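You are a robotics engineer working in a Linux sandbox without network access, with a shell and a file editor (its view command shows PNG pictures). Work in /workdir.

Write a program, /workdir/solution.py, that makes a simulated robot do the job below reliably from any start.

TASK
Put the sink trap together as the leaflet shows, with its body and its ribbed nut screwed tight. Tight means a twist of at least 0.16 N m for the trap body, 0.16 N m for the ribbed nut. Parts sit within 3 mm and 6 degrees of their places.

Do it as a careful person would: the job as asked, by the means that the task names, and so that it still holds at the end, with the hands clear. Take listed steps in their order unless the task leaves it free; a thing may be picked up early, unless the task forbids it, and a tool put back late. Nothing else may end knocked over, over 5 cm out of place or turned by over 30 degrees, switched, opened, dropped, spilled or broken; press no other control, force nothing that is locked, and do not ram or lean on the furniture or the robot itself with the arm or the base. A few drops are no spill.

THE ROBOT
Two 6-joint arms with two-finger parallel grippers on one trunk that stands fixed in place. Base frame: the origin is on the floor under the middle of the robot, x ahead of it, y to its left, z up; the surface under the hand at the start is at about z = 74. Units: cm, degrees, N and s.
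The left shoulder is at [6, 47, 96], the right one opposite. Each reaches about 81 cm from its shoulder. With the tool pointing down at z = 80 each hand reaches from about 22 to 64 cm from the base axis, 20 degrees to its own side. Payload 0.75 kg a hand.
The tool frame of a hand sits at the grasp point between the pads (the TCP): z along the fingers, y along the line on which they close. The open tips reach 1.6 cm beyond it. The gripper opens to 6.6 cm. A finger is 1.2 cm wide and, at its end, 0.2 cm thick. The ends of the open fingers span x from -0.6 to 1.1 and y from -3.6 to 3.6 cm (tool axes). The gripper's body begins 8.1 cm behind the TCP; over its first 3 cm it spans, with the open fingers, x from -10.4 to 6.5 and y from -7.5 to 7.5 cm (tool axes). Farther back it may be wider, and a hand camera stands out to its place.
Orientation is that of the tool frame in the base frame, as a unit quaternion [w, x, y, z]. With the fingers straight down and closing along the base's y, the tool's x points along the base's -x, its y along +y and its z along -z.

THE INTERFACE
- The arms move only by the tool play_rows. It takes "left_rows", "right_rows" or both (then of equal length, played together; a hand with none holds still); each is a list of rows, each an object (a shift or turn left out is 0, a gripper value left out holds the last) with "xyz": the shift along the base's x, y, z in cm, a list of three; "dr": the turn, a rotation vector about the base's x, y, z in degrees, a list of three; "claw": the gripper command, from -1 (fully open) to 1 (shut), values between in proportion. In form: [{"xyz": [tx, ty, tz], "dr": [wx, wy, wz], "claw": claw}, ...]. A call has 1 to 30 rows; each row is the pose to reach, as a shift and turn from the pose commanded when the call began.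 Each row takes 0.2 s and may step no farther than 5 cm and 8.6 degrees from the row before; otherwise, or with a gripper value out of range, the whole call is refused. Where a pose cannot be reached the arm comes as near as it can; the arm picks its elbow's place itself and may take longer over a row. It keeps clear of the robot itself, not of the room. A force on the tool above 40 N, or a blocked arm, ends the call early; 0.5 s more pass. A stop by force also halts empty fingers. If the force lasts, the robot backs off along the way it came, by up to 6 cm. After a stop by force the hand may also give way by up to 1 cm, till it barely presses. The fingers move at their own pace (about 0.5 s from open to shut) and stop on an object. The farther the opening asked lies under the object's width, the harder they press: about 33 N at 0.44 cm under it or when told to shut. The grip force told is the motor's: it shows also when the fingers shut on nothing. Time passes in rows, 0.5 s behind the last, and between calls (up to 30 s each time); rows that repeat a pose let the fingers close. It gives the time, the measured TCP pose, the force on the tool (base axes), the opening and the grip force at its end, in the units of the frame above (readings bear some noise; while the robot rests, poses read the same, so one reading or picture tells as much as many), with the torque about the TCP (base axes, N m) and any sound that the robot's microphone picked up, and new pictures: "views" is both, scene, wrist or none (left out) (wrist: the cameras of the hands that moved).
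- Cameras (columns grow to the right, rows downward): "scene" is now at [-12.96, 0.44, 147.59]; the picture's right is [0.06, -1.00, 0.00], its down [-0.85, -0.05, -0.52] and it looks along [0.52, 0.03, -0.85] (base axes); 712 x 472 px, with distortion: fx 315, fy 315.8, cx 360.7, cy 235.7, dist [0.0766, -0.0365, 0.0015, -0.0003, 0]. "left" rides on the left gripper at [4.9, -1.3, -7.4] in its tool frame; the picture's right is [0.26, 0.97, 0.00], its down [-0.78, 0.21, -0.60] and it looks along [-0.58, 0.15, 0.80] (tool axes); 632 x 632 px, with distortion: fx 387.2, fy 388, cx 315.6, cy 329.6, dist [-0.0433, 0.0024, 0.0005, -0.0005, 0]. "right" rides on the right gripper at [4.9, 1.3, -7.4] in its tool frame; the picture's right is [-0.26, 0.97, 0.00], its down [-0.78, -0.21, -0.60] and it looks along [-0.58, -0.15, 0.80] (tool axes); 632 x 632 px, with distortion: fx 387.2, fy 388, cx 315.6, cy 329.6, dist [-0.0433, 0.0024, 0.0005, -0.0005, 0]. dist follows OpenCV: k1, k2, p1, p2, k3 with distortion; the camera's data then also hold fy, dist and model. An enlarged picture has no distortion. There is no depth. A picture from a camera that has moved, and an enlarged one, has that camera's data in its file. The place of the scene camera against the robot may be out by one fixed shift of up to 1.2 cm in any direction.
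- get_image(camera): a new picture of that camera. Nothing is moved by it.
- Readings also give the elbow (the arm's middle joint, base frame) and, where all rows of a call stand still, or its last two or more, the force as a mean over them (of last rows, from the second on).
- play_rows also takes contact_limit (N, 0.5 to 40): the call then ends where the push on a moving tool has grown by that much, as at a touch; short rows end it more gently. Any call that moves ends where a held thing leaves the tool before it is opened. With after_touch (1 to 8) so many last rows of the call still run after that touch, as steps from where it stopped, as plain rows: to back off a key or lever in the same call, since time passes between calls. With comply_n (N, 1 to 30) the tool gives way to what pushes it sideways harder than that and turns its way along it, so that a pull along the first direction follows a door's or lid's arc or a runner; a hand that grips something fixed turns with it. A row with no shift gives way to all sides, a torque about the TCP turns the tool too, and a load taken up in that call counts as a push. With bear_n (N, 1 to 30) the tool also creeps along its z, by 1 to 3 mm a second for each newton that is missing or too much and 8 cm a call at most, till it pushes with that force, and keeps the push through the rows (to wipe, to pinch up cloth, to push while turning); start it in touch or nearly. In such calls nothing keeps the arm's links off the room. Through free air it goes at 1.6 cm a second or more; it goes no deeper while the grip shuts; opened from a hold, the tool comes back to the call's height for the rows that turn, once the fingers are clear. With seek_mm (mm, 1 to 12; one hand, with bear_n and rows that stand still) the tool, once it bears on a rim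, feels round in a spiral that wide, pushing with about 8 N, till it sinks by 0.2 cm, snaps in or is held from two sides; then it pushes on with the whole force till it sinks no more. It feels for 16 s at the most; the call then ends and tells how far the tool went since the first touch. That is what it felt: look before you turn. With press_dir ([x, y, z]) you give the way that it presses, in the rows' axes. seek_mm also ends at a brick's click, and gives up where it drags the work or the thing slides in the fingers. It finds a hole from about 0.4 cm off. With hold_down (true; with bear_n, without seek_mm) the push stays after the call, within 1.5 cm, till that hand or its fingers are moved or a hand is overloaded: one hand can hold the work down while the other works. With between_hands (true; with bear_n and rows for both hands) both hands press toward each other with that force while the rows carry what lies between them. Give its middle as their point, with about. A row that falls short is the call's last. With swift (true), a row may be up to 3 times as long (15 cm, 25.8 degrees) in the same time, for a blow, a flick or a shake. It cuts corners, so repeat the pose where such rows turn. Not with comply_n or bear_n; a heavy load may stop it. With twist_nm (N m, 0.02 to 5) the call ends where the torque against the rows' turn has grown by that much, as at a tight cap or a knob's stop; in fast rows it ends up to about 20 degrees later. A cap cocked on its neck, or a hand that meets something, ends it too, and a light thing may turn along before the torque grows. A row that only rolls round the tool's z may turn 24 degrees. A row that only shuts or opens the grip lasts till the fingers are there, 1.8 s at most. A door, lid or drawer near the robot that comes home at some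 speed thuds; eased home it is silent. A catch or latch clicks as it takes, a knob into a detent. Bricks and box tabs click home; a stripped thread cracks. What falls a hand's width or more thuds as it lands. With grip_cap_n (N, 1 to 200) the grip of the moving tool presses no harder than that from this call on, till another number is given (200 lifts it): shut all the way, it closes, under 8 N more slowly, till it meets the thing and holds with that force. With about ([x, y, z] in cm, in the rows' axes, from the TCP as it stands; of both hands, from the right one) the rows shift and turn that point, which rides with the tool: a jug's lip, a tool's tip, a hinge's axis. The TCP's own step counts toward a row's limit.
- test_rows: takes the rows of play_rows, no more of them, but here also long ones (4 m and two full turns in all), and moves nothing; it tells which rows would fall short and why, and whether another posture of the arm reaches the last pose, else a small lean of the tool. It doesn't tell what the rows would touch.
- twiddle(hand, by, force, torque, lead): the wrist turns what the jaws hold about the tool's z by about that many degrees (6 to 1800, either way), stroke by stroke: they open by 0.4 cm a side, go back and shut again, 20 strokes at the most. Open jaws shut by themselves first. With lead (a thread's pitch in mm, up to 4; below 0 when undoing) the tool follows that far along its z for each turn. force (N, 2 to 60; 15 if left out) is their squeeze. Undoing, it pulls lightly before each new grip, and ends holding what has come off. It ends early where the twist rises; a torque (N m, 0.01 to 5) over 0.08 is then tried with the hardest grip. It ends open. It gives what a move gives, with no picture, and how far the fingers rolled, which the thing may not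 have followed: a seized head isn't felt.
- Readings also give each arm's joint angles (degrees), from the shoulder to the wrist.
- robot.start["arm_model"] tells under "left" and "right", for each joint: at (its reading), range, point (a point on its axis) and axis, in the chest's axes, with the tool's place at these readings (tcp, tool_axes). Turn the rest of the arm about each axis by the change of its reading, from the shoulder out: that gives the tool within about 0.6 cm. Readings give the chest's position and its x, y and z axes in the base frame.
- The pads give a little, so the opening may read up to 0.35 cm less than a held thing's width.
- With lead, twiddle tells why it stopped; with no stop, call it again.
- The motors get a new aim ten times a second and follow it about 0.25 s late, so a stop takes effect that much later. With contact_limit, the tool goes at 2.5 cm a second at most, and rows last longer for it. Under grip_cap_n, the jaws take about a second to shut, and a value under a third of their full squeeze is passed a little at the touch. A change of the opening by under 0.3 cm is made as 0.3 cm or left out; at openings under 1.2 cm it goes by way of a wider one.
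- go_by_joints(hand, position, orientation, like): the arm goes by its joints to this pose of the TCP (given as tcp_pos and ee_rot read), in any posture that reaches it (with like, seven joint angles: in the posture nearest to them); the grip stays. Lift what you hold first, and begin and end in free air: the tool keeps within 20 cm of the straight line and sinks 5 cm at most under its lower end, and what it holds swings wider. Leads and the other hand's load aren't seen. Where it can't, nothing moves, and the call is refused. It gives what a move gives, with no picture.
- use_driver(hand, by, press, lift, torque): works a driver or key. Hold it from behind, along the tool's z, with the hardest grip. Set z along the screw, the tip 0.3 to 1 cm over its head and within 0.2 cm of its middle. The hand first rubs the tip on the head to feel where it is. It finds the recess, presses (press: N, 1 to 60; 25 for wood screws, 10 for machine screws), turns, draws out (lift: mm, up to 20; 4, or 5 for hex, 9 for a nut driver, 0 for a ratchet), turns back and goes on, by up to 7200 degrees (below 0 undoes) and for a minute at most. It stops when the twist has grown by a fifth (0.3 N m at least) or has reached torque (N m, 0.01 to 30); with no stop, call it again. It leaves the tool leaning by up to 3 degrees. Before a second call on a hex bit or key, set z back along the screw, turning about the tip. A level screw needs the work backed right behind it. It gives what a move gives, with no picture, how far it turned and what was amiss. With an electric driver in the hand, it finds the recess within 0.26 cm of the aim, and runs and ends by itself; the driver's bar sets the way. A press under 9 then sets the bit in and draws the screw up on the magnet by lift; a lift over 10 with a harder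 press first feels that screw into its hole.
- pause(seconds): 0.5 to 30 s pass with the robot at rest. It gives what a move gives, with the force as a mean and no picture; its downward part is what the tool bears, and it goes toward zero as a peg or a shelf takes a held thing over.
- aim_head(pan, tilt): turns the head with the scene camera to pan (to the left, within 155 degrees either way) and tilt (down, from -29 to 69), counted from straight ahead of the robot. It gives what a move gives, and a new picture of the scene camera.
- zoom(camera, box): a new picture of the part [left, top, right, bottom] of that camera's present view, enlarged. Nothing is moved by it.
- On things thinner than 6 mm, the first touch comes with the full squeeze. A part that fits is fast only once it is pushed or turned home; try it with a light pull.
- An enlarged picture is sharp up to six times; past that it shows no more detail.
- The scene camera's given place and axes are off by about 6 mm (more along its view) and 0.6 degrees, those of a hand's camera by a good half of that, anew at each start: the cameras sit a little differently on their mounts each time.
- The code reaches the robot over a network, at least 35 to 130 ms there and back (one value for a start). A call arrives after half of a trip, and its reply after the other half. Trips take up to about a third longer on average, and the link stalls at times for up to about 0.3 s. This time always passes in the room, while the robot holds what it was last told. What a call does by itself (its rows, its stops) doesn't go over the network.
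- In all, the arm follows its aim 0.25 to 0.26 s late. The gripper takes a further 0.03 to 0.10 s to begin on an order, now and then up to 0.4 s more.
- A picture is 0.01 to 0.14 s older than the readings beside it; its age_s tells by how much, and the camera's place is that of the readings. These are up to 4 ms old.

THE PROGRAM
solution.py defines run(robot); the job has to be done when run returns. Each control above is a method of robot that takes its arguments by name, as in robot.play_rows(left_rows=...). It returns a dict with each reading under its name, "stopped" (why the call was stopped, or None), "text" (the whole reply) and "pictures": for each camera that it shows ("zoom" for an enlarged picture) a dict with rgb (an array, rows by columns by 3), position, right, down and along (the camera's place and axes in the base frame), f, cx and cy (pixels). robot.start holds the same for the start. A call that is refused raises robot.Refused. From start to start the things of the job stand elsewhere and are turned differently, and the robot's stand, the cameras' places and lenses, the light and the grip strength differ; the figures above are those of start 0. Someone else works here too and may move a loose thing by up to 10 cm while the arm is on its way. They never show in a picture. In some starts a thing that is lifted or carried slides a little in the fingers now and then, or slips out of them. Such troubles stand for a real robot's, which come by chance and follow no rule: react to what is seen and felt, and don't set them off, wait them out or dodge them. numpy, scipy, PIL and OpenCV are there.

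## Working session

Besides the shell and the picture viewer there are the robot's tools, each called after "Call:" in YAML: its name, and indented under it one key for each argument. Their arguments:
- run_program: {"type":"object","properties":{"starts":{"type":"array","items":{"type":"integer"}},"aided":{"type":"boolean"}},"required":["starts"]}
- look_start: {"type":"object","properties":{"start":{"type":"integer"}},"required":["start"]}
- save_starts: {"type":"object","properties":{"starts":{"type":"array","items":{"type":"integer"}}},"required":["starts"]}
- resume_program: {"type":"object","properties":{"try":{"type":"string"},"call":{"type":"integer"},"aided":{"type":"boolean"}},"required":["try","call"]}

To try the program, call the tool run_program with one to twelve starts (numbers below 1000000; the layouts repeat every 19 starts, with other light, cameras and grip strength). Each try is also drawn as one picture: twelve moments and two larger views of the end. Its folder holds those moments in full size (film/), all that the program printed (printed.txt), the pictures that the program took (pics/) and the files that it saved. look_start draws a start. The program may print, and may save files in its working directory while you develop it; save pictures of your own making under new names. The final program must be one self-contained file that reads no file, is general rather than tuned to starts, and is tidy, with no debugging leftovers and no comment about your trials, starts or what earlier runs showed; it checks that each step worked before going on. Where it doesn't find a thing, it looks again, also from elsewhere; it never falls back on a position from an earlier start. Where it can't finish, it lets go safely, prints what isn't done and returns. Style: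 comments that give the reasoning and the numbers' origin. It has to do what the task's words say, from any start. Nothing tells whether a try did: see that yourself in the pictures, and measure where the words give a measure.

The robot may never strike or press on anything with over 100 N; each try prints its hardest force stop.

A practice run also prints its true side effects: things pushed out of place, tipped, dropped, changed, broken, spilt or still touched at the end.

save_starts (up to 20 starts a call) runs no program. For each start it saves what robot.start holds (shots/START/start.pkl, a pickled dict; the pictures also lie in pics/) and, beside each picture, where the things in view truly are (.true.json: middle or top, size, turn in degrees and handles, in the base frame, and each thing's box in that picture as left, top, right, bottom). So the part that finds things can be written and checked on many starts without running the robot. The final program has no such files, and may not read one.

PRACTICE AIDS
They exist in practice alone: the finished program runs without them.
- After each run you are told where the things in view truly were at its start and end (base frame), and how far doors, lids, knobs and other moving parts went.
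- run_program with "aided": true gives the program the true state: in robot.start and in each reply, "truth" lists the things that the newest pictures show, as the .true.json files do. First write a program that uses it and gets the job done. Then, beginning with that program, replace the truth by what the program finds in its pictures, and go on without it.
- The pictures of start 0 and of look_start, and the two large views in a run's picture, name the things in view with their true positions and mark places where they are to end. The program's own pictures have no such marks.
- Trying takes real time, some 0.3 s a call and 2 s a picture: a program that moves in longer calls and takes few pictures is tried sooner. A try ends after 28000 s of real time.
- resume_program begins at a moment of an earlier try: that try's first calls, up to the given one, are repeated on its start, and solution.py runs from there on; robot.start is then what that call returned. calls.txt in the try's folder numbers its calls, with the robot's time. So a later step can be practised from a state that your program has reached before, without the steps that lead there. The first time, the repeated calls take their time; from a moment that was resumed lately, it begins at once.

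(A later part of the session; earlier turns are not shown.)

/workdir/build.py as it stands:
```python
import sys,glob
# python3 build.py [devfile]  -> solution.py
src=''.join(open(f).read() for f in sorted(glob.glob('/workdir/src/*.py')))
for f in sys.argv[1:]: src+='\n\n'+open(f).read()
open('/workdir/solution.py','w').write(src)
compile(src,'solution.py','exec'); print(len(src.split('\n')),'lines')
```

Call:
run_program:
  starts: [212,213,214,215,216,217,218,219,220,221,222,223]
  aided: true

```text
start 212: the program ran to its end; ended at 1113 s after 639 calls; force stops 0; side effects: none; picture: runs/081_start212/film.png
truly, at the start (base frame, cm): dirt basket middle [52.8, 3.8, 78.2], turned 10.0 degrees; trap seal middle [34.5, 6.5, 75.8], turned -90.0 degrees; inlet pipe middle [55.8, 28.4, 79.0], turned 153.0 degrees; pipe washer middle [34.5, -23.5, 75.9], turned -90.0 degrees; waste socket middle [34.8, -5.7, 76.8], turned -177.0 degrees; waste grid middle [33.0, -43.3, 75.7], turned 95.0 degrees; waste stopper middle [49.0, -22.6, 76.4], turned 29.0 degrees; trap body middle [38.0, 25.7, 77.4], turned -127.0 degrees; ribbed nut middle [55.4, -15.5, 75.9], turned -80.0 degrees; trap bowl middle [47.0, -8.5, 77.6], turned -90.0 degrees; prep board middle [43.0, -8.5, 74.8], turned -90.0 degrees
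truly, at the end (base frame, cm): trap seal middle [41.9, 5.7, 79.2], turned -113.0 degrees; inlet pipe middle [42.0, 5.7, 89.5], turned 147.0 degrees; waste socket middle [34.8, -5.7, 76.8], turned -177.0 degrees; waste grid middle [33.0, -43.3, 75.7], turned 95.0 degrees; waste stopper middle [49.0, -22.6, 76.4], turned 29.0 degrees; trap body middle [42.5, 4.4, 83.4], turned -69.0 degrees; ribbed nut middle [42.0, 5.7, 87.3], turned -33.0 degrees; trap bowl middle [42.0, 5.7, 77.6], turned -109.0 degrees; prep board middle [43.0, -8.5, 74.8], turned -90.0 degrees; leaflet middle [73.4, -3.2, 87.3], turned -92.0 degrees
To fit the nut: the right arm was stopped (it fell short).
lift test: z 74.8 4.6 6.8 yaw -119 11 37 -> z 76.3 4.6 6.8 yaw -119 11 37
undoing twists [0.21 0.32 0.15 0.24 0.17 0.14 0.05 0.05 0.08 0.1  0.08 0.12 0.13 0.11] z 74.8 4.6 6.8 yaw -109 40 36
  INJECT body 0.27 0.0 103 body[44.7, 3.9] t1 z80.4 bowl[43.1, 4.7] t0 z74.8
  INJECT nut 0.00 13.8 117 nut[42.9, 5.2] t10 z87.0 pipe[43.0, 5.2] t4 z85.2
  TROUBLE 478 the right arm was stopped (it fell short)

start 213: the program ran to its end; ended at 1156 s after 633 calls; force stops 0; side effects: none; picture: runs/081_start213/film.png
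truly, at the start (base frame, cm): dirt basket middle [37.0, 33.3, 78.2], turned -107.0 degrees; trap seal middle [34.5, 16.5, 75.8], turned -90.0 degrees; inlet pipe middle [43.1, 10.2, 79.0], turned -158.0 degrees; pipe washer middle [34.5, -13.5, 75.9], turned -90.0 degrees; waste socket middle [51.7, -26.4, 76.8], turned 170.0 degrees; waste grid middle [34.0, 1.4, 75.7], turned 83.0 degrees; waste stopper middle [53.9, -8.9, 76.4], turned -10.0 degrees; trap body middle [56.1, 31.9, 77.4], turned 51.0 degrees; ribbed nut middle [44.0, -41.9, 75.8], turned -58.0 degrees; trap bowl middle [47.0, 1.5, 77.6], turned -90.0 degrees; prep board middle [43.0, 1.5, 74.8], turned -90.0 degrees; leaflet middle [72.1, 0.4, 87.3], turned -87.0 degrees
truly, at the end (base frame, cm): trap seal middle [40.8, -4.9, 79.2], turned 11.0 degrees; inlet pipe middle [40.9, -4.9, 89.4], turned 171.0 degrees; pipe washer middle [40.9, -5.0, 87.7], turned 104.0 degrees; waste socket middle [51.7, -26.4, 76.8], turned 170.0 degrees; waste grid middle [34.0, 1.4, 75.7], turned 83.0 degrees; waste stopper middle [53.9, -8.9, 76.4], turned -10.0 degrees; trap body middle [42.1, -5.6, 83.4], turned -31.0 degrees; ribbed nut middle [40.9, -4.9, 87.3], turned 57.0 degrees; prep board middle [43.0, 1.5, 74.8], turned -90.0 degrees; trap bowl middle [40.9, -4.9, 77.6], turned -135.0 degrees; leaflet middle [72.1, 0.4, 87.3], turned -87.0 degrees
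lift test: z 74.8 4.6 6.8 yaw -150 104 61 -> z 76.5 4.6 6.8 yaw -150 103 62
undoing twists [ 0.02  0.08  0.08  0.25  0.31  0.22  0.11  0.08  0.06  0.05  0.05  0.07  0.04 -0.01] z 74.8 4.6 6.8 yaw -135 104 87
  INJECT body 0.32 0.0 148 body[43.3, -1.9] t0 z80.5 bowl[42.1, -3.2] t0 z74.8
  INJECT nut 0.00 10.6 240 nut[41.8, -4.0] t10 z86.8 pipe[41.7, -4.0] t5 z85.1

start 214: the program ran to its end; ended at 1097 s after 639 calls; force stops 0; side effects: none; picture: runs/081_start214/film.png
truly, at the start (base frame, cm): dirt basket middle [39.8, -5.7, 78.2], turned 165.0 degrees; trap seal middle [34.5, 11.5, 75.8], turned -90.0 degrees; inlet pipe middle [51.8, 37.6, 79.0], turned -52.0 degrees; pipe washer middle [34.5, -18.5, 75.9], turned -90.0 degrees; waste socket middle [52.5, -14.7, 76.8], turned 33.0 degrees; waste grid middle [52.8, -33.8, 75.7], turned -158.0 degrees; waste stopper middle [37.7, -37.0, 76.4], turned -56.0 degrees; trap body middle [46.8, 9.8, 77.4], turned 162.0 degrees; ribbed nut middle [32.3, -25.6, 75.9], turned 16.0 degrees; trap bowl middle [47.0, -3.5, 77.6], turned -90.0 degrees; prep board middle [43.0, -3.5, 74.8], turned -90.0 degrees
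truly, at the end (base frame, cm): trap seal middle [30.3, 3.0, 79.2], turned 135.0 degrees; inlet pipe middle [30.3, 3.0, 89.4], turned 47.0 degrees; waste socket middle [52.5, -14.7, 76.8], turned 33.0 degrees; waste grid middle [52.8, -33.8, 75.7], turned -158.0 degrees; waste stopper middle [37.7, -37.0, 76.4], turned -56.0 degrees; trap body middle [28.9, 3.0, 83.4], turned -180.0 degrees; ribbed nut middle [30.3, 3.0, 87.3], turned 106.0 degrees; trap bowl middle [30.3, 3.0, 77.6], turned 167.0 degrees; prep board middle [43.0, -3.5, 74.8], turned -90.0 degrees; leaflet middle [72.7, -5.5, 87.3], turned -87.0 degrees
To fit the body: the body isn't seen in the fingers.
lift test: z 74.8 4.6 6.8 yaw 130 13 -78 -> z 76.2 4.6 6.8 yaw 130 13 -78
undoing twists [0.02 0.07 0.04 0.06 0.07 0.15 0.15 0.25 0.2  0.18 0.29 0.27 0.2  0.25] z 74.8 4.6 6.8 yaw 167 13 -74
  TROUBLE 198 the body isn't seen in the fingers
  INJECT body 0.45 0.0 46 body[32.9, -0.4] t0 z80.5 bowl[31.4, 0.7] t0 z74.8
  INJECT nut 0.00 9.2 296 nut[30.9, 1.6] t3 z87.1 pipe[30.8, 1.6] t2 z85.2

start 215: the program ran to its end; ended at 1240 s after 701 calls; force stops 0; side effects: bt body is still touched; picture: runs/081_start215/film.png
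truly, at the start (base frame, cm): dirt basket middle [38.4, 33.5, 78.2], turned 126.0 degrees; trap seal middle [34.5, 16.5, 75.8], turned -90.0 degrees; inlet pipe middle [56.0, 38.6, 79.0], turned -144.0 degrees; pipe washer middle [34.5, -13.5, 75.9], turned -90.0 degrees; waste socket middle [50.5, -36.9, 76.8], turned -131.0 degrees; waste grid middle [51.5, -22.0, 75.7], turned 137.0 degrees; waste stopper middle [47.1, -5.8, 76.4], turned 10.0 degrees; trap body middle [48.4, 21.4, 77.4], turned -71.0 degrees; ribbed nut middle [38.2, -2.2, 75.9], turned -168.0 degrees; trap bowl middle [47.0, 1.5, 77.6], turned -90.0 degrees; prep board middle [43.0, 1.5, 74.8], turned -90.0 degrees; leaflet middle [72.3, 9.1, 87.3], turned -93.0 degrees
truly, at the end (base frame, cm): dirt basket middle [22.2, 9.3, 77.2], turned 76.0 degrees; trap seal middle [22.1, 9.3, 77.8], turned 82.0 degrees; inlet pipe middle [18.2, 9.3, 87.2], turned 104.0 degrees; pipe washer middle [18.8, 9.3, 85.6], turned -123.0 degrees; waste socket middle [50.5, -36.9, 76.8], turned -131.0 degrees; waste grid middle [51.5, -22.0, 75.7], turned 137.0 degrees; waste stopper middle [47.1, -5.8, 76.4], turned 10.0 degrees; trap body middle [20.8, 7.9, 81.8], turned -79.0 degrees; ribbed nut middle [19.0, 9.3, 85.3], turned 126.0 degrees; trap bowl middle [22.7, 9.3, 76.3], turned 115.0 degrees; prep board middle [43.0, 1.5, 74.8], turned -90.0 degrees
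To fit the washer: the right arm was stopped (stopped in row 21 (right hand): the held thing left the tool; the commanded pose is now the measured one).
lift test: z 72.2 4.4 6.3 yaw 115 167 -155 -> z 72.2 4.4 6.3 yaw 115 167 -155
undoing twists [ 0.02 -0.02 -0.03 -0.   -0.03 -0.03 -0.01 -0.05 -0.02 -0.01 -0.01 -0.03 -0.03 -0.01] z 72.2 4.4 6.3 yaw 115 166 -155
  INJECT body 0.44 0.0 232 body[30.1, 7.4] t1 z80.3 bowl[31.2, 5.7] t0 z74.8
  DRAW 252 88.02/17 88.01/1 89.25/-0 89.20/1 88.83/2 88.76/7 88.72/10 88.71/12 88.72/13
  !! 439 play_rows heard: thud
  !! 439 play_rows stopped in row 21 (right hand): the held thing left the tool; the commanded pose is now the
  TROUBLE 440 the right arm was stopped (stopped in row 21 (right hand): the held thing left the tool; the com
  INJECT nut 0.00 11.5 99 nut[29.7, 8.3] t10 z86.9 pipe[29.8, 8.3] t6 z85.2

start 216: the program ran to its end; ended at 1133 s after 635 calls; force stops 0; side effects: none; picture: runs/081_start216/film.png
truly, at the start (base frame, cm): dirt basket middle [42.5, 31.5, 78.2], turned -172.0 degrees; trap seal middle [29.5, 16.5, 75.8], turned -90.0 degrees; inlet pipe middle [31.1, 6.2, 79.0], turned -109.0 degrees; pipe washer middle [29.5, -13.5, 75.9], turned -90.0 degrees; waste socket middle [41.6, -7.5, 76.8], turned -117.0 degrees; waste grid middle [46.1, -27.4, 75.7], turned -132.0 degrees; waste stopper middle [34.8, -24.7, 76.4], turned -126.0 degrees; trap body middle [51.2, 38.6, 77.4], turned 83.0 degrees; ribbed nut middle [30.3, -39.1, 75.9], turned 147.0 degrees; trap bowl middle [42.0, 1.5, 77.6], turned -90.0 degrees; prep board middle [38.0, 1.5, 74.8], turned -90.0 degrees; leaflet middle [66.5, -8.0, 87.3], turned -92.0 degrees
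truly, at the end (base frame, cm): trap seal middle [24.7, -5.3, 79.2], turned 175.0 degrees; inlet pipe middle [24.6, -5.3, 89.5], turned 6.0 degrees; pipe washer middle [24.7, -5.3, 87.7], turned 142.0 degrees; waste socket middle [41.6, -7.5, 76.8], turned -117.0 degrees; waste grid middle [46.1, -27.4, 75.7], turned -132.0 degrees; waste stopper middle [34.8, -24.7, 76.4], turned -126.0 degrees; trap body middle [24.5, -6.7, 83.4], turned -94.0 degrees; ribbed nut middle [24.6, -5.3, 87.3], turned 39.0 degrees; trap bowl middle [24.6, -5.3, 77.6], turned 63.0 degrees; prep board middle [38.0, 1.5, 74.8], turned -90.0 degrees; leaflet middle [66.5, -8.0, 87.3], turned -92.0 degrees
lift test: z 74.8 4.6 6.8 yaw 39 -168 132 -> z 76.3 4.6 6.8 yaw 39 -168 132
undoing twists [0.09 0.07 0.06 0.18 0.16 0.2  0.29 0.34 0.32 0.3  0.21 0.12 0.06 0.09] z 74.8 4.6 6.8 yaw 63 -157 133
  INJECT body 0.45 0.0 113 body[27.5, -3.5] t1 z80.4 bowl[25.7, -3.6] t0 z74.8
  INJECT nut 0.00 9.0 -17 nut[25.5, -4.6] t1 z87.1 pipe[25.6, -4.6] t1 z85.2

start 217: the program ran to its end; ended at 1009 s after 584 calls; force stops 0; side effects: none; picture: runs/081_start217/film.png
truly, at the start (base frame, cm): dirt basket middle [55.6, 32.2, 78.2], turned -7.0 degrees; trap seal middle [39.5, 6.5, 75.8], turned -90.0 degrees; inlet pipe middle [63.1, 26.5, 79.0], turned -12.0 degrees; pipe washer middle [39.5, -23.5, 75.9], turned -90.0 degrees; waste socket middle [48.3, -40.4, 76.8], turned -122.0 degrees; waste grid middle [38.1, -46.3, 75.7], turned 115.0 degrees; waste stopper middle [38.3, -29.0, 76.4], turned 114.0 degrees; trap body middle [50.8, 0.7, 77.4], turned -22.0 degrees; ribbed nut middle [37.6, -12.6, 75.9], turned -58.0 degrees; trap bowl middle [52.0, -8.5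, 77.6], turned -90.0 degrees; prep board middle [48.0, -8.5, 74.8], turned -90.0 degrees
truly, at the end (base frame, cm): trap seal middle [34.7, -3.4, 79.2], turned -169.0 degrees; inlet pipe middle [34.6, -3.4, 89.4], turned -97.0 degrees; pipe washer middle [34.6, -3.4, 87.7], turned -120.0 degrees; waste socket middle [48.3, -40.4, 76.8], turned -122.0 degrees; waste grid middle [38.1, -46.3, 75.7], turned 116.0 degrees; waste stopper middle [38.3, -29.0, 76.4], turned 114.0 degrees; trap body middle [33.8, -2.2, 83.4], turned 126.0 degrees; ribbed nut middle [34.6, -3.4, 87.3], turned -80.0 degrees; trap bowl middle [34.6, -3.4, 77.6], turned -141.0 degrees; prep board middle [48.0, -8.5, 74.8], turned -90.0 degrees
lift test: z 74.8 4.6 6.8 yaw -161 -95 138 -> z 76.2 4.6 6.8 yaw -161 -95 138
undoing twists [0.15 0.07 0.07 0.16 0.23 0.35 0.33 0.39 0.36 0.34 0.31 0.28 0.28 0.22] z 74.8 4.6 6.8 yaw -141 -93 154
  INJECT body 0.23 0.0 -20 body[35.0, -3.6] t1 z80.4 bowl[36.2, -2.4] t0 z74.8
  INJECT nut 0.00 11.1 55 nut[35.8, -3.1] t11 z86.9 pipe[35.9, -3.2] t5 z85.1

start 218: the program ran to its end; ended at 1075 s after 611 calls; force stops 0; side effects: none; picture: runs/081_start218/film.png
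truly, at the start (base frame, cm): dirt basket middle [48.1, 4.7, 78.2], turned -178.0 degrees; trap seal middle [34.5, 11.5, 75.8], turned -90.0 degrees; inlet pipe middle [37.4, 29.5, 79.0], turned -52.0 degrees; pipe washer middle [34.5, -18.5, 75.9], turned -90.0 degrees; waste socket middle [32.7, -36.1, 76.8], turned -147.0 degrees; waste grid middle [34.9, -7.6, 75.7], turned -120.0 degrees; waste stopper middle [57.3, -32.6, 76.4], turned -66.0 degrees; trap body middle [54.3, 29.3, 77.4], turned 180.0 degrees; ribbed nut middle [31.6, -27.5, 75.9], turned -34.0 degrees; trap bowl middle [47.0, -3.5, 77.6], turned -90.0 degrees; prep board middle [43.0, -3.5, 74.8], turned -90.0 degrees
truly, at the end (base frame, cm): trap seal middle [31.5, 3.2, 79.2], turned -157.0 degrees; inlet pipe middle [31.4, 3.2, 89.4], turned 103.0 degrees; waste socket middle [32.7, -36.1, 76.8], turned -147.0 degrees; waste grid middle [34.9, -7.6, 75.7], turned -120.0 degrees; waste stopper middle [57.3, -32.6, 76.4], turned -66.0 degrees; trap body middle [30.1, 2.7, 83.4], turned -160.0 degrees; ribbed nut middle [31.5, 3.2, 87.3], turned 91.0 degrees; trap bowl middle [31.5, 3.2, 77.6], turned -129.0 degrees; prep board middle [43.0, -3.5, 74.8], turned -90.0 degrees; leaflet middle [73.1, 5.5, 87.3], turned -92.0 degrees
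To fit the nut: the right arm was stopped (it fell short).
lift test: z 74.8 4.6 6.8 yaw -152 -32 -123 -> z 76.2 4.6 6.8 yaw -152 -32 -123
undoing twists [0.11 0.05 0.06 0.1  0.11 0.18 0.22 0.24 0.08 0.05 0.07 0.07 0.27 0.35] z 74.8 4.6 6.8 yaw -129 -32 -108
  INJECT body 0.34 0.0 32 body[31.7, 0.3] t1 z80.4 bowl[31.2, 1.9] t0 z74.8
  INJECT nut 0.00 12.8 285 nut[30.8, 2.6] t5 z87.0 pipe[30.7, 2.6] t5 z85.2
  TROUBLE 456 the right arm was stopped (it fell short)

start 219: the program ran to its end; ended at 2336 s after 518 calls; force stops 0; side effects: none; picture: runs/081_start219/film.png
truly, at the start (base frame, cm): dirt basket middle [58.6, 24.2, 78.2], turned -91.0 degrees; trap seal middle [34.5, 11.5, 75.8], turned -90.0 degrees; inlet pipe middle [53.3, 3.0, 79.0], turned -91.0 degrees; pipe washer middle [34.5, -18.5, 75.9], turned -90.0 degrees; waste socket middle [35.5, -41.2, 76.8], turned 149.0 degrees; waste grid middle [34.7, -29.8, 75.7], turned 110.0 degrees; waste stopper middle [49.2, -10.9, 76.4], turned -34.0 degrees; trap body middle [34.1, 25.7, 77.4], turned 136.0 degrees; ribbed nut middle [33.9, -5.3, 75.9], turned -17.0 degrees; trap bowl middle [47.0, -3.5, 77.6], turned -90.0 degrees; prep board middle [43.0, -3.5, 74.8], turned -90.0 degrees
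truly, at the end (base frame, cm): inlet pipe middle [53.3, 3.0, 79.0], turned -91.0 degrees; pipe washer middle [34.5, -18.5, 75.9], turned -90.0 degrees; waste socket middle [35.5, -41.2, 76.8], turned 148.0 degrees; waste grid middle [34.7, -29.8, 75.7], turned 110.0 degrees; waste stopper middle [49.2, -10.9, 76.4], turned -34.0 degrees; trap body middle [43.6, 3.0, 83.4], turned -1.0 degrees; ribbed nut middle [33.9, -5.3, 75.9], turned -18.0 degrees
To screw the body tight: the fingers didn't get the body.
To screw the body tight: the bowl isn't to be found.
To screw the body tight: the bowl isn't to be found.
To screw the body tight: the bowl isn't to be found.
To screw the body tight: the bowl isn't to be found.
To screw the body tight: the bowl isn't to be found.
To screw the body tight: the bowl isn't to be found.
To screw the body tight: the bowl isn't to be found.
left: ['screw the body tight'] twists [0.0, 0.0] calls 518 t 2336.1 real 3045
  INJECT body 0.44 0.0 89 body[42.5, 3.1] t1 z80.4 bowl[40.5, 2.7] t0 z74.8
  TROUBLE 236 the fingers didn't get the body
  TROUBLE 282 the bowl isn't to be found
  TROUBLE 321 the bowl isn't to be found
  TROUBLE 360 the bowl isn't to be found
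  TROUBLE 399 the bowl isn't to be found
  TROUBLE 438 the bowl isn't to be found
  TROUBLE 477 the bowl isn't to be found
  TROUBLE 516 the bowl isn't to be found

start 220: the program ran to its end; ended at 1156 s after 672 calls; force stops 0; side effects: none; picture: runs/081_start220/film.png
truly, at the start (base frame, cm): dirt basket middle [30.4, 18.8, 78.2], turned 14.0 degrees; trap seal middle [29.5, 11.5, 75.8], turned -90.0 degrees; inlet pipe middle [45.9, 7.8, 79.0], turned 69.0 degrees; pipe washer middle [29.5, -18.5, 75.9], turned -90.0 degrees; waste socket middle [45.2, -11.8, 76.8], turned 132.0 degrees; waste grid middle [34.3, -1.3, 75.7], turned 8.0 degrees; waste stopper middle [41.4, -22.5, 76.4], turned -151.0 degrees; trap body middle [55.7, 29.9, 77.2], turned 23.0 degrees; ribbed nut middle [35.0, -31.3, 75.9], turned -108.0 degrees; trap bowl middle [42.0, -3.5, 77.6], turned -90.0 degrees; prep board middle [38.0, -3.5, 74.8], turned -90.0 degrees; leaflet middle [69.1, -2.8, 87.3], turned -93.0 degrees
truly, at the end (base frame, cm): trap seal middle [25.3, -11.3, 79.2], turned 58.0 degrees; inlet pipe middle [25.2, -11.2, 89.5], turned 17.0 degrees; waste socket middle [45.2, -11.8, 76.8], turned 132.0 degrees; waste grid middle [34.3, -1.3, 75.7], turned 8.0 degrees; waste stopper middle [41.4, -22.5, 76.4], turned -151.0 degrees; trap body middle [26.0, -10.1, 83.4], turned 59.0 degrees; ribbed nut middle [25.3, -11.3, 87.3], turned 53.0 degrees; trap bowl middle [25.3, -11.3, 77.6], turned 36.0 degrees; prep board middle [38.0, -3.5, 74.8], turned -90.0 degrees
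lift test: z 74.8 4.6 6.8 yaw 11 12 -6 -> z 76.2 4.6 6.9 yaw 11 12 -6
undoing twists [0.07 0.01 0.07 0.1  0.07 0.21 0.17 0.22 0.22 0.28 0.19 0.15 0.08 0.08] z 74.8 4.6 6.8 yaw 36 23 -6
  INJECT body 0.42 0.0 39 body[26.5, -10.0] t1 z80.4 bowl[26.2, -8.2] t0 z74.8
  DRAW 306 88.17/24 88.20/0 89.34/-4 89.35/-1 89.36/2 89.03/8 88.98/12
  INJECT nut 0.00 13.3 -121 nut[25.8, -9.4] t12 z87.3 pipe[25.7, -9.3] t5 z85.2

start 221: the program ran to its end; ended at 1146 s after 664 calls; force stops 0; side effects: none; picture: runs/081_start221/film.png
truly, at the start (base frame, cm): dirt basket middle [57.5, 32.8, 78.2], turned 48.0 degrees; trap seal middle [34.5, 16.5, 75.8], turned -90.0 degrees; inlet pipe middle [54.4, 11.7, 79.0], turned 135.0 degrees; pipe washer middle [34.5, -13.5, 75.9], turned -90.0 degrees; waste socket middle [48.8, -8.8, 76.8], turned 100.0 degrees; waste grid middle [43.2, -40.6, 75.7], turned -14.0 degrees; waste stopper middle [35.7, -20.7, 76.4], turned 91.0 degrees; trap body middle [45.4, 23.2, 77.4], turned 86.0 degrees; ribbed nut middle [48.0, -31.0, 75.9], turned 5.0 degrees; trap bowl middle [47.0, 1.5, 77.6], turned -90.0 degrees; prep board middle [43.0, 1.5, 74.8], turned -90.0 degrees; leaflet middle [74.2, 5.0, 87.3], turned -86.0 degrees
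truly, at the end (base frame, cm): trap seal middle [30.1, -1.7, 79.2], turned -144.0 degrees; inlet pipe middle [30.1, -1.7, 89.4], turned 118.0 degrees; pipe washer middle [30.1, -1.6, 87.7], turned -61.0 degrees; waste socket middle [48.8, -8.8, 76.8], turned 100.0 degrees; waste grid middle [43.2, -40.6, 75.7], turned -14.0 degrees; waste stopper middle [35.7, -20.7, 76.4], turned 91.0 degrees; trap body middle [29.2, -2.8, 83.4], turned -130.0 degrees; ribbed nut middle [30.1, -1.7, 87.3], turned -126.0 degrees; trap bowl middle [30.1, -1.7, 77.6], turned -143.0 degrees; prep board middle [43.0, 1.5, 74.8], turned -90.0 degrees
To fit the washer: the right arm was stopped (stopped in row 4 (right hand): the held thing left the tool; the commanded pose is now the measured one).
lift test: z 74.8 4.6 6.8 yaw -167 12 -13 -> z 76.3 4.6 6.8 yaw -167 12 -13
undoing twists [0.06 0.08 0.04 0.05 0.05 0.19 0.21 0.28 0.3  0.14 0.15 0.05 0.12 0.04] z 74.8 4.6 6.8 yaw -143 13 4
  INJECT body 0.35 0.0 45 body[32.2, -2.6] t1 z80.4 bowl[31.2, -0.9] t0 z74.8
  DRAW 264 88.66/23 88.70/2 89.95/-0 89.95/-1 89.63/1 89.54/9 89.53/11 89.54/13
  !! 415 play_rows stopped in row 4 (right hand): the held thing left the tool; the commanded pose is now the 
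  TROUBLE 416 the right arm was stopped (stopped in row 4 (right hand): the held thing left the tool; the comm
  INJECT nut 0.00 10.8 -23 nut[30.8, -1.2] t1 z87.1 pipe[30.8, -1.2] t1 z85.2

start 222: the program ran to its end; ended at 1071 s after 610 calls; force stops 0; side effects: none; picture: runs/081_start222/film.png
truly, at the start (base frame, cm): dirt basket middle [44.4, 20.1, 78.2], turned 1.0 degrees; trap seal middle [34.5, 11.5, 75.8], turned -90.0 degrees; inlet pipe middle [51.9, 5.1, 79.0], turned 87.0 degrees; pipe washer middle [34.5, -18.5, 75.9], turned -90.0 degrees; waste socket middle [38.2, -28.2, 76.8], turned 23.0 degrees; waste grid middle [45.7, -37.4, 75.7], turned 106.0 degrees; waste stopper middle [55.9, -29.8, 76.4], turned -95.0 degrees; trap body middle [48.1, 29.6, 77.4], turned 66.0 degrees; ribbed nut middle [38.8, -8.7, 75.9], turned 110.0 degrees; trap bowl middle [47.0, -3.5, 77.6], turned -90.0 degrees; prep board middle [43.0, -3.5, 74.8], turned -90.0 degrees; leaflet middle [70.6, -8.6, 87.3], turned -92.0 degrees
truly, at the end (base frame, cm): trap seal middle [30.5, 1.7, 79.2], turned -131.0 degrees; inlet pipe middle [30.5, 1.7, 89.4], turned 61.0 degrees; waste socket middle [38.2, -28.2, 76.8], turned 23.0 degrees; waste grid middle [45.7, -37.4, 75.7], turned 106.0 degrees; waste stopper middle [55.9, -29.8, 76.4], turned -95.0 degrees; trap body middle [29.4, 0.8, 83.4], turned -142.0 degrees; ribbed nut middle [30.6, 1.7, 87.3], turned 112.0 degrees; trap bowl middle [30.6, 1.7, 77.6], turned -110.0 degrees; prep board middle [43.0, -3.5, 74.8], turned -90.0 degrees; leaflet middle [70.6, -8.6, 87.3], turned -92.0 degrees
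lift test: z 74.8 4.6 6.8 yaw -121 -33 -134 -> z 76.2 4.6 6.8 yaw -121 -34 -133
undoing twists [0.15 0.3  0.37 0.36 0.29 0.2  0.14 0.09 0.12 0.13 0.12 0.08 0.09 0.1 ] z 74.8 4.6 6.8 yaw -110 -33 -105
  INJECT body 0.27 0.0 -17 body[31.5, -1.7] t1 z80.4 bowl[31.2, 0.1] t0 z74.8
  INJECT nut 0.00 10.8 141 nut[31.2, 1.1] t2 z87.1 pipe[31.2, 1.2] t2 z85.2

start 223: the program ran to its end; ended at 1116 s after 618 calls; force stops 0; side effects: none; picture: runs/081_start223/film.png
truly, at the start (base frame, cm): dirt basket middle [40.5, 35.4, 78.2], turned 158.0 degrees; trap seal middle [29.5, 16.5, 75.8], turned -90.0 degrees; inlet pipe middle [42.3, 9.0, 79.0], turned 36.0 degrees; pipe washer middle [29.5, -13.5, 75.9], turned -90.0 degrees; waste socket middle [49.8, -2.9, 76.8], turned 9.0 degrees; waste grid middle [50.9, 8.2, 75.7], turned -179.0 degrees; waste stopper middle [32.7, -40.0, 76.4], turned 39.0 degrees; trap body middle [38.7, 22.7, 77.4], turned -139.0 degrees; ribbed nut middle [38.7, -16.5, 75.9], turned 70.0 degrees; trap bowl middle [42.0, 1.5, 77.6], turned -90.0 degrees; prep board middle [38.0, 1.5, 74.8], turned -90.0 degrees; leaflet middle [67.2, -0.2, 87.3], turned -94.0 degrees
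truly, at the end (base frame, cm): trap seal middle [25.2, -3.6, 79.2], turned -124.0 degrees; inlet pipe middle [25.3, -3.6, 89.5], turned 53.0 degrees; pipe washer middle [25.3, -3.6, 87.7], turned 169.0 degrees; waste socket middle [49.8, -2.9, 76.8], turned 9.0 degrees; waste grid middle [50.9, 8.2, 75.7], turned -179.0 degrees; waste stopper middle [32.7, -40.0, 76.4], turned 39.0 degrees; trap body middle [25.3, -5.0, 83.4], turned -88.0 degrees; ribbed nut middle [25.3, -3.6, 87.3], turned -13.0 degrees; trap bowl middle [25.3, -3.6, 77.6], turned 37.0 degrees; prep board middle [38.0, 1.5, 74.8], turned -90.0 degrees; leaflet middle [67.2, -0.2, 87.3], turned -94.0 degrees
To fit the nut: the nut isn't where it was.
lift test: z 74.8 4.6 6.8 yaw 20 -150 75 -> z 76.3 4.6 6.9 yaw 20 -150 75
undoing twists [0.06 0.05 0.02 0.13 0.19 0.15 0.11 0.05 0.05 0.05 0.04 0.1  0.03 0.05] z 74.8 4.6 6.8 yaw 37 -125 75
  INJECT body 0.25 0.0 47 body[27.3, -3.9] t1 z80.4 bowl[26.3, -2.4] t0 z74.8
  TROUBLE 415 the nut isn't where it was
  INJECT nut 0.00 9.9 -13 nut[26.0, -3.3] t2 z87.1 pipe[26.1, -3.3] t2 z85.2
```

```bash
cd /workdir; ls src; wc -l src/*; python3 build.py; wc -l solution.py; cat runs/081_start219/out.txt | tail -60
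```

```text
a_geom.py
b_shapes.py
c_vision.py
d_belief.py
e_arm.py
f_world.py
g_plan.py
h_hands.py
i_job.py
   103 src/a_geom.py
   187 src/b_shapes.py
   295 src/c_vision.py
   103 src/d_belief.py
   255 src/e_arm.py
   283 src/f_world.py
   232 src/g_plan.py
   287 src/h_hands.py
   512 src/i_job.py
  2257 total
2258 lines
2257 solution.py
     m 464 right socket + 0.68/69 [ 0.  0. -0.] rot 0.0 lean 0.1 [ 35.49 -41.14  74.8 ]
     m 464 right stopper ? 0.00/0 [0. 0. 0.] rot 0.0 lean 0.1 [ 49.22 -10.7   74.81]
  search 464 **bowl
  search 466 **bowl
     m 469 left pipe + 0.55/8 [-0.01 -0.01  0.  ] rot 0.1 lean 0.1 [53.31  3.32 74.78]
     m 469 left stopper ? 0.00/0 [0. 0. 0.] rot 0.0 lean 0.1 [ 49.21 -10.7   74.81]
  search 469 **bowl
  search 471 **bowl
     m 474 right socket + 0.75/65 [-0.    0.01  0.  ] rot 0.2 lean 0.1 [ 35.49 -41.14  74.79]
     m 474 right grid + 0.70/44 [0.   0.01 0.  ] rot 0.2 lean 0.2 [ 34.68 -29.7   74.81]
  search 474 **bowl
  search 476 **bowl
  TROUBLE 477 the bowl isn't to be found
== screw the body tight (again)  t 2070.2 n 480 (call 480)
     m 484 scene pipe + 0.50/37 [-0.01 -0.02  0.  ] rot 0.2 lean 0.1 [53.3   3.31 74.78]
     m 484 scene washer + 0.68/28 [-0.  0.  0.] rot 0.0 lean 0.9 [ 34.45 -18.35  75.59]
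     m 484 scene nut + 0.76/47 [-0.01  0.01  0.  ] rot 0.0 lean 0.1 [33.79 -5.07 74.78]
     m 484 scene socket + 0.71/66 [-0.01  0.01 -0.  ] rot 0.0 lean 0.1 [ 35.49 -41.14  74.79]
     m 484 scene grid + 0.77/50 [ 0.01 -0.01 -0.  ] rot 0.4 lean 0.2 [ 34.69 -29.72  74.81]
     m 484 scene stopper + 0.73/35 [ 0.01  0.01 -0.  ] rot 0.0 lean 0.1 [ 49.22 -10.69  74.81]
  search 484 **bowl
     m 486 left nut + 0.58/8 [ 0.01 -0.01 -0.  ] rot 0.0 lean 0.1 [33.8  -5.08 74.78]
     m 486 left pipe ? 0.00/0 [0. 0. 0.] rot 0.0 lean 0.1 [53.3   3.3  74.78]
     m 486 left stopper + 0.63/35 [ 0. -0. -0.] rot 0.1 lean 0.1 [ 49.23 -10.7   74.81]
     m 486 left washer ? 0.00/0 [0. 0. 0.] rot 0.0 lean 0.9 [ 34.45 -18.37  75.59]
     m 486 left grid ? 0.00/0 [0. 0. 0.] rot 0.0 lean 0.2 [ 34.69 -29.73  74.81]
  search 486 **bowl
     m 489 right washer + 0.71/29 [ 0.01  0.   -0.  ] rot 0.0 lean 0.9 [ 34.45 -18.36  75.59]
     m 489 right nut + 0.74/49 [ 0. -0. -0.] rot 0.0 lean 0.1 [33.8  -5.09 74.78]
     m 489 right stopper + 0.69/27 [-0.  0. -0.] rot 0.0 lean 0.1 [ 49.23 -10.69  74.81]
     m 489 right pipe + 0.65/40 [0.   0.01 0.  ] rot 0.2 lean 0.1 [53.3   3.31 74.78]
  search 489 **bowl
     m 492 left pipe + 0.66/24 [ 0. -0.  0.] rot 0.0 lean 0.1 [53.3   3.31 74.78]
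     m 492 left stopper + 0.72/32 [-0. -0.  0.] rot 0.0 lean 0.1 [ 49.22 -10.7   74.81]
  search 492 **bowl
     m 494 left nut ? 0.00/0 [0. 0. 0.] rot 0.0 lean 0.1 [33.81 -5.09 74.78]
     m 494 left pipe + 0.52/40 [ 0. -0. -0.] rot 0.1 lean 0.1 [53.3   3.31 74.78]
     m 494 left stopper ? 0.00/0 [0. 0. 0.] rot 0.0 lean 0.1 [ 49.23 -10.7   74.81]
  search 494 **bowl
     m 497 right stopper + 0.81/33 [-0.  0.  0.] rot 0.0 lean 0.1 [ 49.22 -10.7   74.81]
     m 497 right pipe + 0.83/8 [ 0.01  0.   -0.  ] rot 0.0 lean 0.1 [53.31  3.32 74.78]
  search 497 **bowl
     m 500 left pipe + 0.60/22 [ 0.01 -0.01 -0.  ] rot 0.0 lean 0.1 [53.32  3.31 74.78]
  search 500 **bowl
     m 503 right grid + 0.69/55 [-0.  0. -0.] rot 0.3 lean 0.2 [ 34.69 -29.73  74.81]
     m 503 right socket + 0.72/69 [ 0.01 -0.01 -0.  ] rot 0.1 lean 0.1 [ 35.5  -41.16  74.79]
     m 503 right washer + 0.56/28 [ 0.01 -0.01 -0.  ] rot 0.1 lean 0.9 [ 34.46 -18.37  75.58]
     m 503 right nut + 0.62/6 [ 0.01  0.   -0.  ] rot 0.1 lean 0.1 [33.82 -5.1  74.77]
     m 503 right stopper + 0.71/35 [-0.  0.  0.] rot 0.0 lean 0.1 [ 49.21 -10.71  74.81]
     m 503 right pipe + 0.67/41 [-0.    0.01  0.  ] rot 0.1 lean 0.1 [53.32  3.31 74.78]
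  search 503 **bowl
     m 505 right stopper + 0.83/32 [-0.01 -0.    0.  ] rot 0.0 lean 0.1 [ 49.21 -10.72  74.81]
  search 505 **bowl
  search 508 **bowl
  search 510 **bowl
     m 513 right socket + 0.75/70 [-0.  0.  0.] rot 0.0 lean 0.2 [ 35.49 -41.16  74.79]
     m 513 right grid + 0.67/50 [ 0.  0. -0.] rot 0.0 lean 0.2 [ 34.66 -29.72  74.81]
  search 513 **bowl
  search 515 **bowl
  TROUBLE 516 the bowl isn't to be found
```

```bash
cd /workdir; cat runs/081_start215/out.txt | tail -70; ls runs/081_start215
```

```text
     m 524 right nut + 0.59/36 [ 0.04  0.06 -0.07] rot 0.1 lean 0.4 [29.35  7.82 95.23]
     m 524 left nut + 0.78/23 [ 0.08 -0.06  0.03] rot 0.8 lean 0.8 [29.41  7.76 95.26]
     m 524 right pipe + 0.86/9 [0.11 0.02 0.  ] rot 0.8 lean 0.6 [29.32  7.84 85.19]
     m 524 left pipe + 0.80/22 [-0.    0.04 -0.01] rot 0.6 lean 0.7 [29.31  7.91 85.17]
   aim 524 [-0.12 -0.1  10.19] lean 0.4 nut[29.3, 7.8] t1 z95.3 pipe[29.3, 7.9] t0 z85.2
    glide 529 True -7,5,-107(|5) -1,1,-57(-5|3) 2,-1,-37(0|4) 2,1,-12(0|4) 3,-1,-0(1|4)
     m 531 right nut + 0.64/33 [-0.01 -0.01  0.  ] rot 0.2 lean 0.5 [29.36  7.86 92.01]
     m 531 left nut + 0.73/17 [-0.06  0.02  0.01] rot 0.2 lean 0.5 [29.3   7.87 92.02]
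     m 531 right pipe + 0.93/12 [ 0.03 -0.02  0.01] rot 0.1 lean 0.5 [29.31  7.91 85.18]
     m 531 left pipe + 0.76/8 [ 0.02  0.02 -0.  ] rot 0.1 lean 0.5 [29.34  7.94 85.18]
   aim 531 [-0.09  0.02  6.83] lean 0.2 nut[29.2, 7.9] t1 z91.9 pipe[29.3, 7.9] t0 z85.2
    glide 538 True 8,-4,-393(|4) -3,-3,-295(2|4) 5,-0,-184(-9|3) 3,4,-114(-5|4) 2,-2,-69(-4|4) 1,-6,-34(-12|4) -2,-4,-16(-5|4) 1,-1,13(-18|4)
    glide 542 False 32,-3,-117(|-2) 12,-7,-102(3|3) -6,-1,-94(36|4) -33,-1,-95(74|8)
  INJECT nut 0.00 11.5 99 nut[29.7, 8.3] t10 z86.9 pipe[29.8, 8.3] t6 z85.2
     m 547 right pipe + 0.90/22 [-0.14 -0.06  0.  ] rot 0.3 lean 0.3 [29.22  7.89 85.19]
     m 547 left pipe + 0.86/20 [-0.02 -0.01 -0.  ] rot 0.3 lean 0.6 [29.18  7.89 85.18]
     m 547 right nut + 0.67/24 [-0.03 -0.03  0.02] rot 2.7 lean 3.2 [29.17  7.89 87.11]
     m 547 left nut + 0.56/17 [ 0.01 -0.02 -0.  ] rot 2.2 lean 2.3 [29.19  7.86 87.1 ]
  inspect 547 nut True True [-0.01 -0.01  1.92] lean 1.9 nut[29.2, 7.8] t0 z87.1 pipe[29.2, 7.8] t0 z85.2
== screw the nut tight  t 964.5 n 548 (call 548)
     m 554 scene bowl + 0.88/19 [-0.05 -0.07  0.  ] rot 0.0 lean 0.2 [29.16  7.77 74.76]
     m 554 scene socket + 0.72/61 [ 0. -0. -0.] rot 0.0 lean 0.0 [ 50.41 -37.21  74.8 ]
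     m 554 scene grid + 0.72/50 [ 0. -0. -0.] rot 0.0 lean 0.2 [ 51.5  -22.25  74.8 ]
     m 554 scene stopper + 0.77/36 [-0. -0.  0.] rot 0.0 lean 0.0 [47.1  -5.95 74.82]
     m 561 left pipe + 0.85/23 [ 0.05 -0.01  0.  ] rot 0.2 lean 0.2 [29.16  7.78 85.19]
     m 561 right pipe + 0.83/9 [ 0.02 -0.   -0.  ] rot 0.1 lean 0.3 [29.18  7.78 85.18]
     m 561 left nut + 0.57/22 [ 0.01 -0.   -0.06] rot 2.5 lean 2.5 [29.15  7.8  87.03]
     m 561 right nut + 0.60/15 [ 0.05 -0.03  0.06] rot 1.3 lean 2.0 [29.2   7.75 87.08]
  inspect 561 nut True True [ 0.02 -0.04  1.89] lean 2.0 nut[29.2, 7.8] t0 z87.1 pipe[29.2, 7.8] t0 z85.2
    glide 567 True -6,-1,-209(|4) 1,-1,-123(6|4) -4,-1,-67(-1|4) -4,-2,-43(2|4) 5,-1,-12(-4|4) 6,-1,-2(-2|4)
  stroke 572 1 0.00 150:0.02/19 90:0.03/10 30:0.08/14 -30:0.06/13
     m 577 left pipe + 0.79/25 [-0.5   0.31  0.  ] rot 0.3 lean 0.1 [28.73  8.08 85.19]
     m 577 right pipe + 0.88/6 [-0.01  0.06  0.  ] rot 0.2 lean 0.2 [28.71  8.15 85.19]
     m 577 left nut + 0.56/20 [-0.02 -0.05  0.04] rot 1.6 lean 1.7 [28.69  8.13 86.98]
     m 577 right nut + 0.69/18 [-0.04  0.   -0.01] rot 3.0 lean 1.2 [28.64  8.11 86.97]
  inspect 577 nut True True [-0.01 -0.05  1.78] lean 1.1 nut[28.6, 8.1] t0 z87.0 pipe[28.6, 8.2] t0 z85.2
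    glide 584 True -7,-5,-206(|4) 3,-3,-122(4|5) -5,-2,-71(2|4) 2,-1,-42(2|4) 4,2,-15(-0|4) 4,-2,-0(0|4)
  stroke 591 1 0.00 150:-0.02/17 91:0.04/19 30:0.04/18 -30:0.05/19 -90:0.07/19 -149:0.07/19
     m 596 left pipe + 0.84/24 [-0.11  0.12 -0.  ] rot 0.1 lean 0.1 [28.58  8.26 85.19]
     m 596 right pipe + 0.81/13 [-0.01 -0.01  0.01] rot 0.2 lean 0.1 [28.56  8.25 85.2 ]
     m 596 left nut + 0.57/23 [-0.02 -0.   -0.01] rot 1.9 lean 1.9 [28.52  8.25 86.7 ]
     m 596 right nut + 0.66/18 [ 0.01 -0.04  0.02] rot 0.8 lean 2.2 [28.51  8.2  86.73]
  inspect 596 nut True True [-0.   -0.05  1.52] lean 2.0 nut[28.4, 8.3] t0 z86.7 pipe[28.4, 8.3] t0 z85.2
    glide 604 True -7,-6,-201(|4) 2,4,-115(-5|4) -2,4,-70(-3|4) 4,-2,-44(-1|2) -5,-0,-28(8|4) 2,-2,5(-0|4)
  stroke 610 1 0.00 150:-0.02/18 90:0.08/13 31:0.09/14 -30:-0.01/15 -90:0.06/18
     m 615 left pipe + 0.77/25 [-0.54  0.46  0.  ] rot 0.2 lean 0.1 [28.01  8.69 85.21]
     m 615 right pipe + 0.81/14 [ 0.01 -0.    0.01] rot 0.1 lean 0.2 [28.01  8.69 85.21]
     m 615 left nut + 0.59/23 [-0.01 -0.    0.05] rot 2.5 lean 2.4 [28.05  8.7  86.58]
     m 615 right nut + 0.69/19 [ 0.   -0.03  0.04] rot 1.4 lean 1.0 [28.04  8.66 86.61]
  inspect 615 nut True True [ 0.02 -0.    1.39] lean 1.2 nut[27.9, 8.7] t0 z86.6 pipe[27.9, 8.7] t0 z85.2
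    glide 623 True -1,0,-201(|4) -4,-1,-123(3|4) 0,-1,-74(4|4) -6,1,-40(-1|4) 8,-1,-13(-3|4) 8,-1,4(-6|3)
  stroke 630 1 0.00 150:0.03/15 90:0.08/14 31:0.08/12 -30:0.05/17 -89:0.04/20 -150:0.08/17
     m 635 left pipe + 0.79/26 [-0.53  0.38  0.  ] rot 0.2 lean 0.0 [27.5   9.05 85.22]
     m 635 right pipe + 0.92/14 [-0.04  0.04 -0.  ] rot 0.2 lean 0.1 [27.46  9.1  85.22]
     m 635 left nut + 0.59/24 [ 0.    0.   -0.06] rot 2.0 lean 2.1 [27.44  9.11 86.31]
     m 635 right nut + 0.64/18 [-0.   -0.03 -0.01] rot 0.8 lean 2.0 [27.43  9.07 86.3 ]
  inspect 635 nut True True [-0.   -0.02  1.08] lean 1.9 nut[27.3, 9.2] t0 z86.3 pipe[27.4, 9.1] t0 z85.2
    glide 643 True -11,-8,-211(|4) 4,2,-119(3|3) 1,1,-68(-1|4) -4,1,-46(4|4) -1,5,-25(8|4) 2,1,2(6|3)
  stroke 654 1 0.33 150:0.03/21 91:0.04/18 31:0.23/19 31:-0.05/6 31:-0.02/25 26:0.23/21 20:0.23/22 14:0.29/21 8:0.28/20 3:0.37/21
     m 659 left pipe - 0.14/27 [0. 0. 0.] rot 0.0 lean 0.2 [27.45  9.09 85.22]
     m 659 right pipe - 0.29/9 [0. 0. 0.] rot 0.0 lean 0.2 [27.45  9.09 85.22]
     m 659 left pipe - 0.25/29 [0. 0. 0.] rot 0.0 lean 0.2 [27.45  9.09 85.22]
     m 659 right pipe + 0.55/13 [-0.6   1.16  0.  ] rot 3.6 lean 3.5 [26.97 10.01 85.23]
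     m 659 left nut - 0.06/25 [0. 0. 0.] rot 0.0 lean 3.5 [26.95 10.07 86.23]
     m 659 right nut + 0.62/20 [-0.58 -0.39 -0.33] rot 6.2 lean 7.5 [26.47  9.71 85.91]
  inspect 659 nut True True [ 0.12 -0.03  0.65] lean 2.8 nut[24.9, 9.5] t8 z85.5 pipe[24.7, 9.6] t6 z84.9
     m 661 left body - 0.14/24 [0. 0. 0.] rot 0.0 lean 0.2 [26.47  9.82 79.4 ]
     m 661 right body - 0.26/46 [0. 0. 0.] rot 0.0 lean 0.2 [26.47  9.82 79.4 ]
    glide 668 True -6,-4,-200(|3) -2,4,-123(3|4) 0,0,-74(3|3) 7,2,-44(3|4) 3,2,-13(-3|3) -3,2,-3(0|4)
    glide 680 True 0,-2,-183(|1) -19,-3,-166(-37|3) -9,-3,-125(-12|3) -5,-3,-88(1|4) -6,-1,-54(3|4) -2,-3,-30(3|4) 1,-2,-5(3|3)
calls.txt
film
film.png
insp_0116_basket.pkl
insp_0158_seal.pkl
insp_0174_seal.pkl
insp_0218_body.pkl
insp_0234_body.pkl
insp_0255_body.pkl
insp_0273_body.pkl
insp_0291_body.pkl
insp_0310_body.pkl
insp_0330_body.pkl
insp_0347_body.pkl
insp_0369_body.pkl
insp_0417_pipe.pkl
insp_0456_pipe.pkl
insp_0493_washer.pkl
insp_0545_nut.pkl
insp_0559_nut.pkl
insp_0575_nut.pkl
insp_0594_nut.pkl
insp_0613_nut.pkl
insp_0633_nut.pkl
insp_0657_nut.pkl
log.pkl
m0022_right_bowl.jpg
m0220_left_body.jpg
m0220_right_body.jpg
m0236_left_body.jpg
m0236_right_bowl.jpg
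m0257_right_bowl.jpg
m0275_right_bowl.jpg
m0293_right_bowl.jpg
m0312_right_bowl.jpg
m0332_right_bowl.jpg
m0349_right_bowl.jpg
m0371_right_bowl.jpg
m0455_left_bowl.jpg
m0659_left_nut.jpg
m0659_left_pipe.jpg
m0659_right_pipe.jpg
m0661_left_body.jpg
m0661_right_body.jpg
out.txt
pics
printed.txt
solution.py
state_131.70_29.38_38.39.pkl
state_143.20_29.37_38.39.pkl
state_2.30_32.43_14.33.pkl
state_214.80_31.02_5.93.pkl
state_300.00_31.27_5.78.pkl
state_383.70_30.25_5.49.pkl
state_674.90_29.57_8.20.pkl
state_749.30_29.29_8.27.pkl
state_792.20_29.84_38.35.pkl
state_81.60_29.40_38.37.pkl
state_884.30_13.39_18.22.pkl
state_897.30_29.83_38.31.pkl
state_964.50_13.27_18.28.pkl
```

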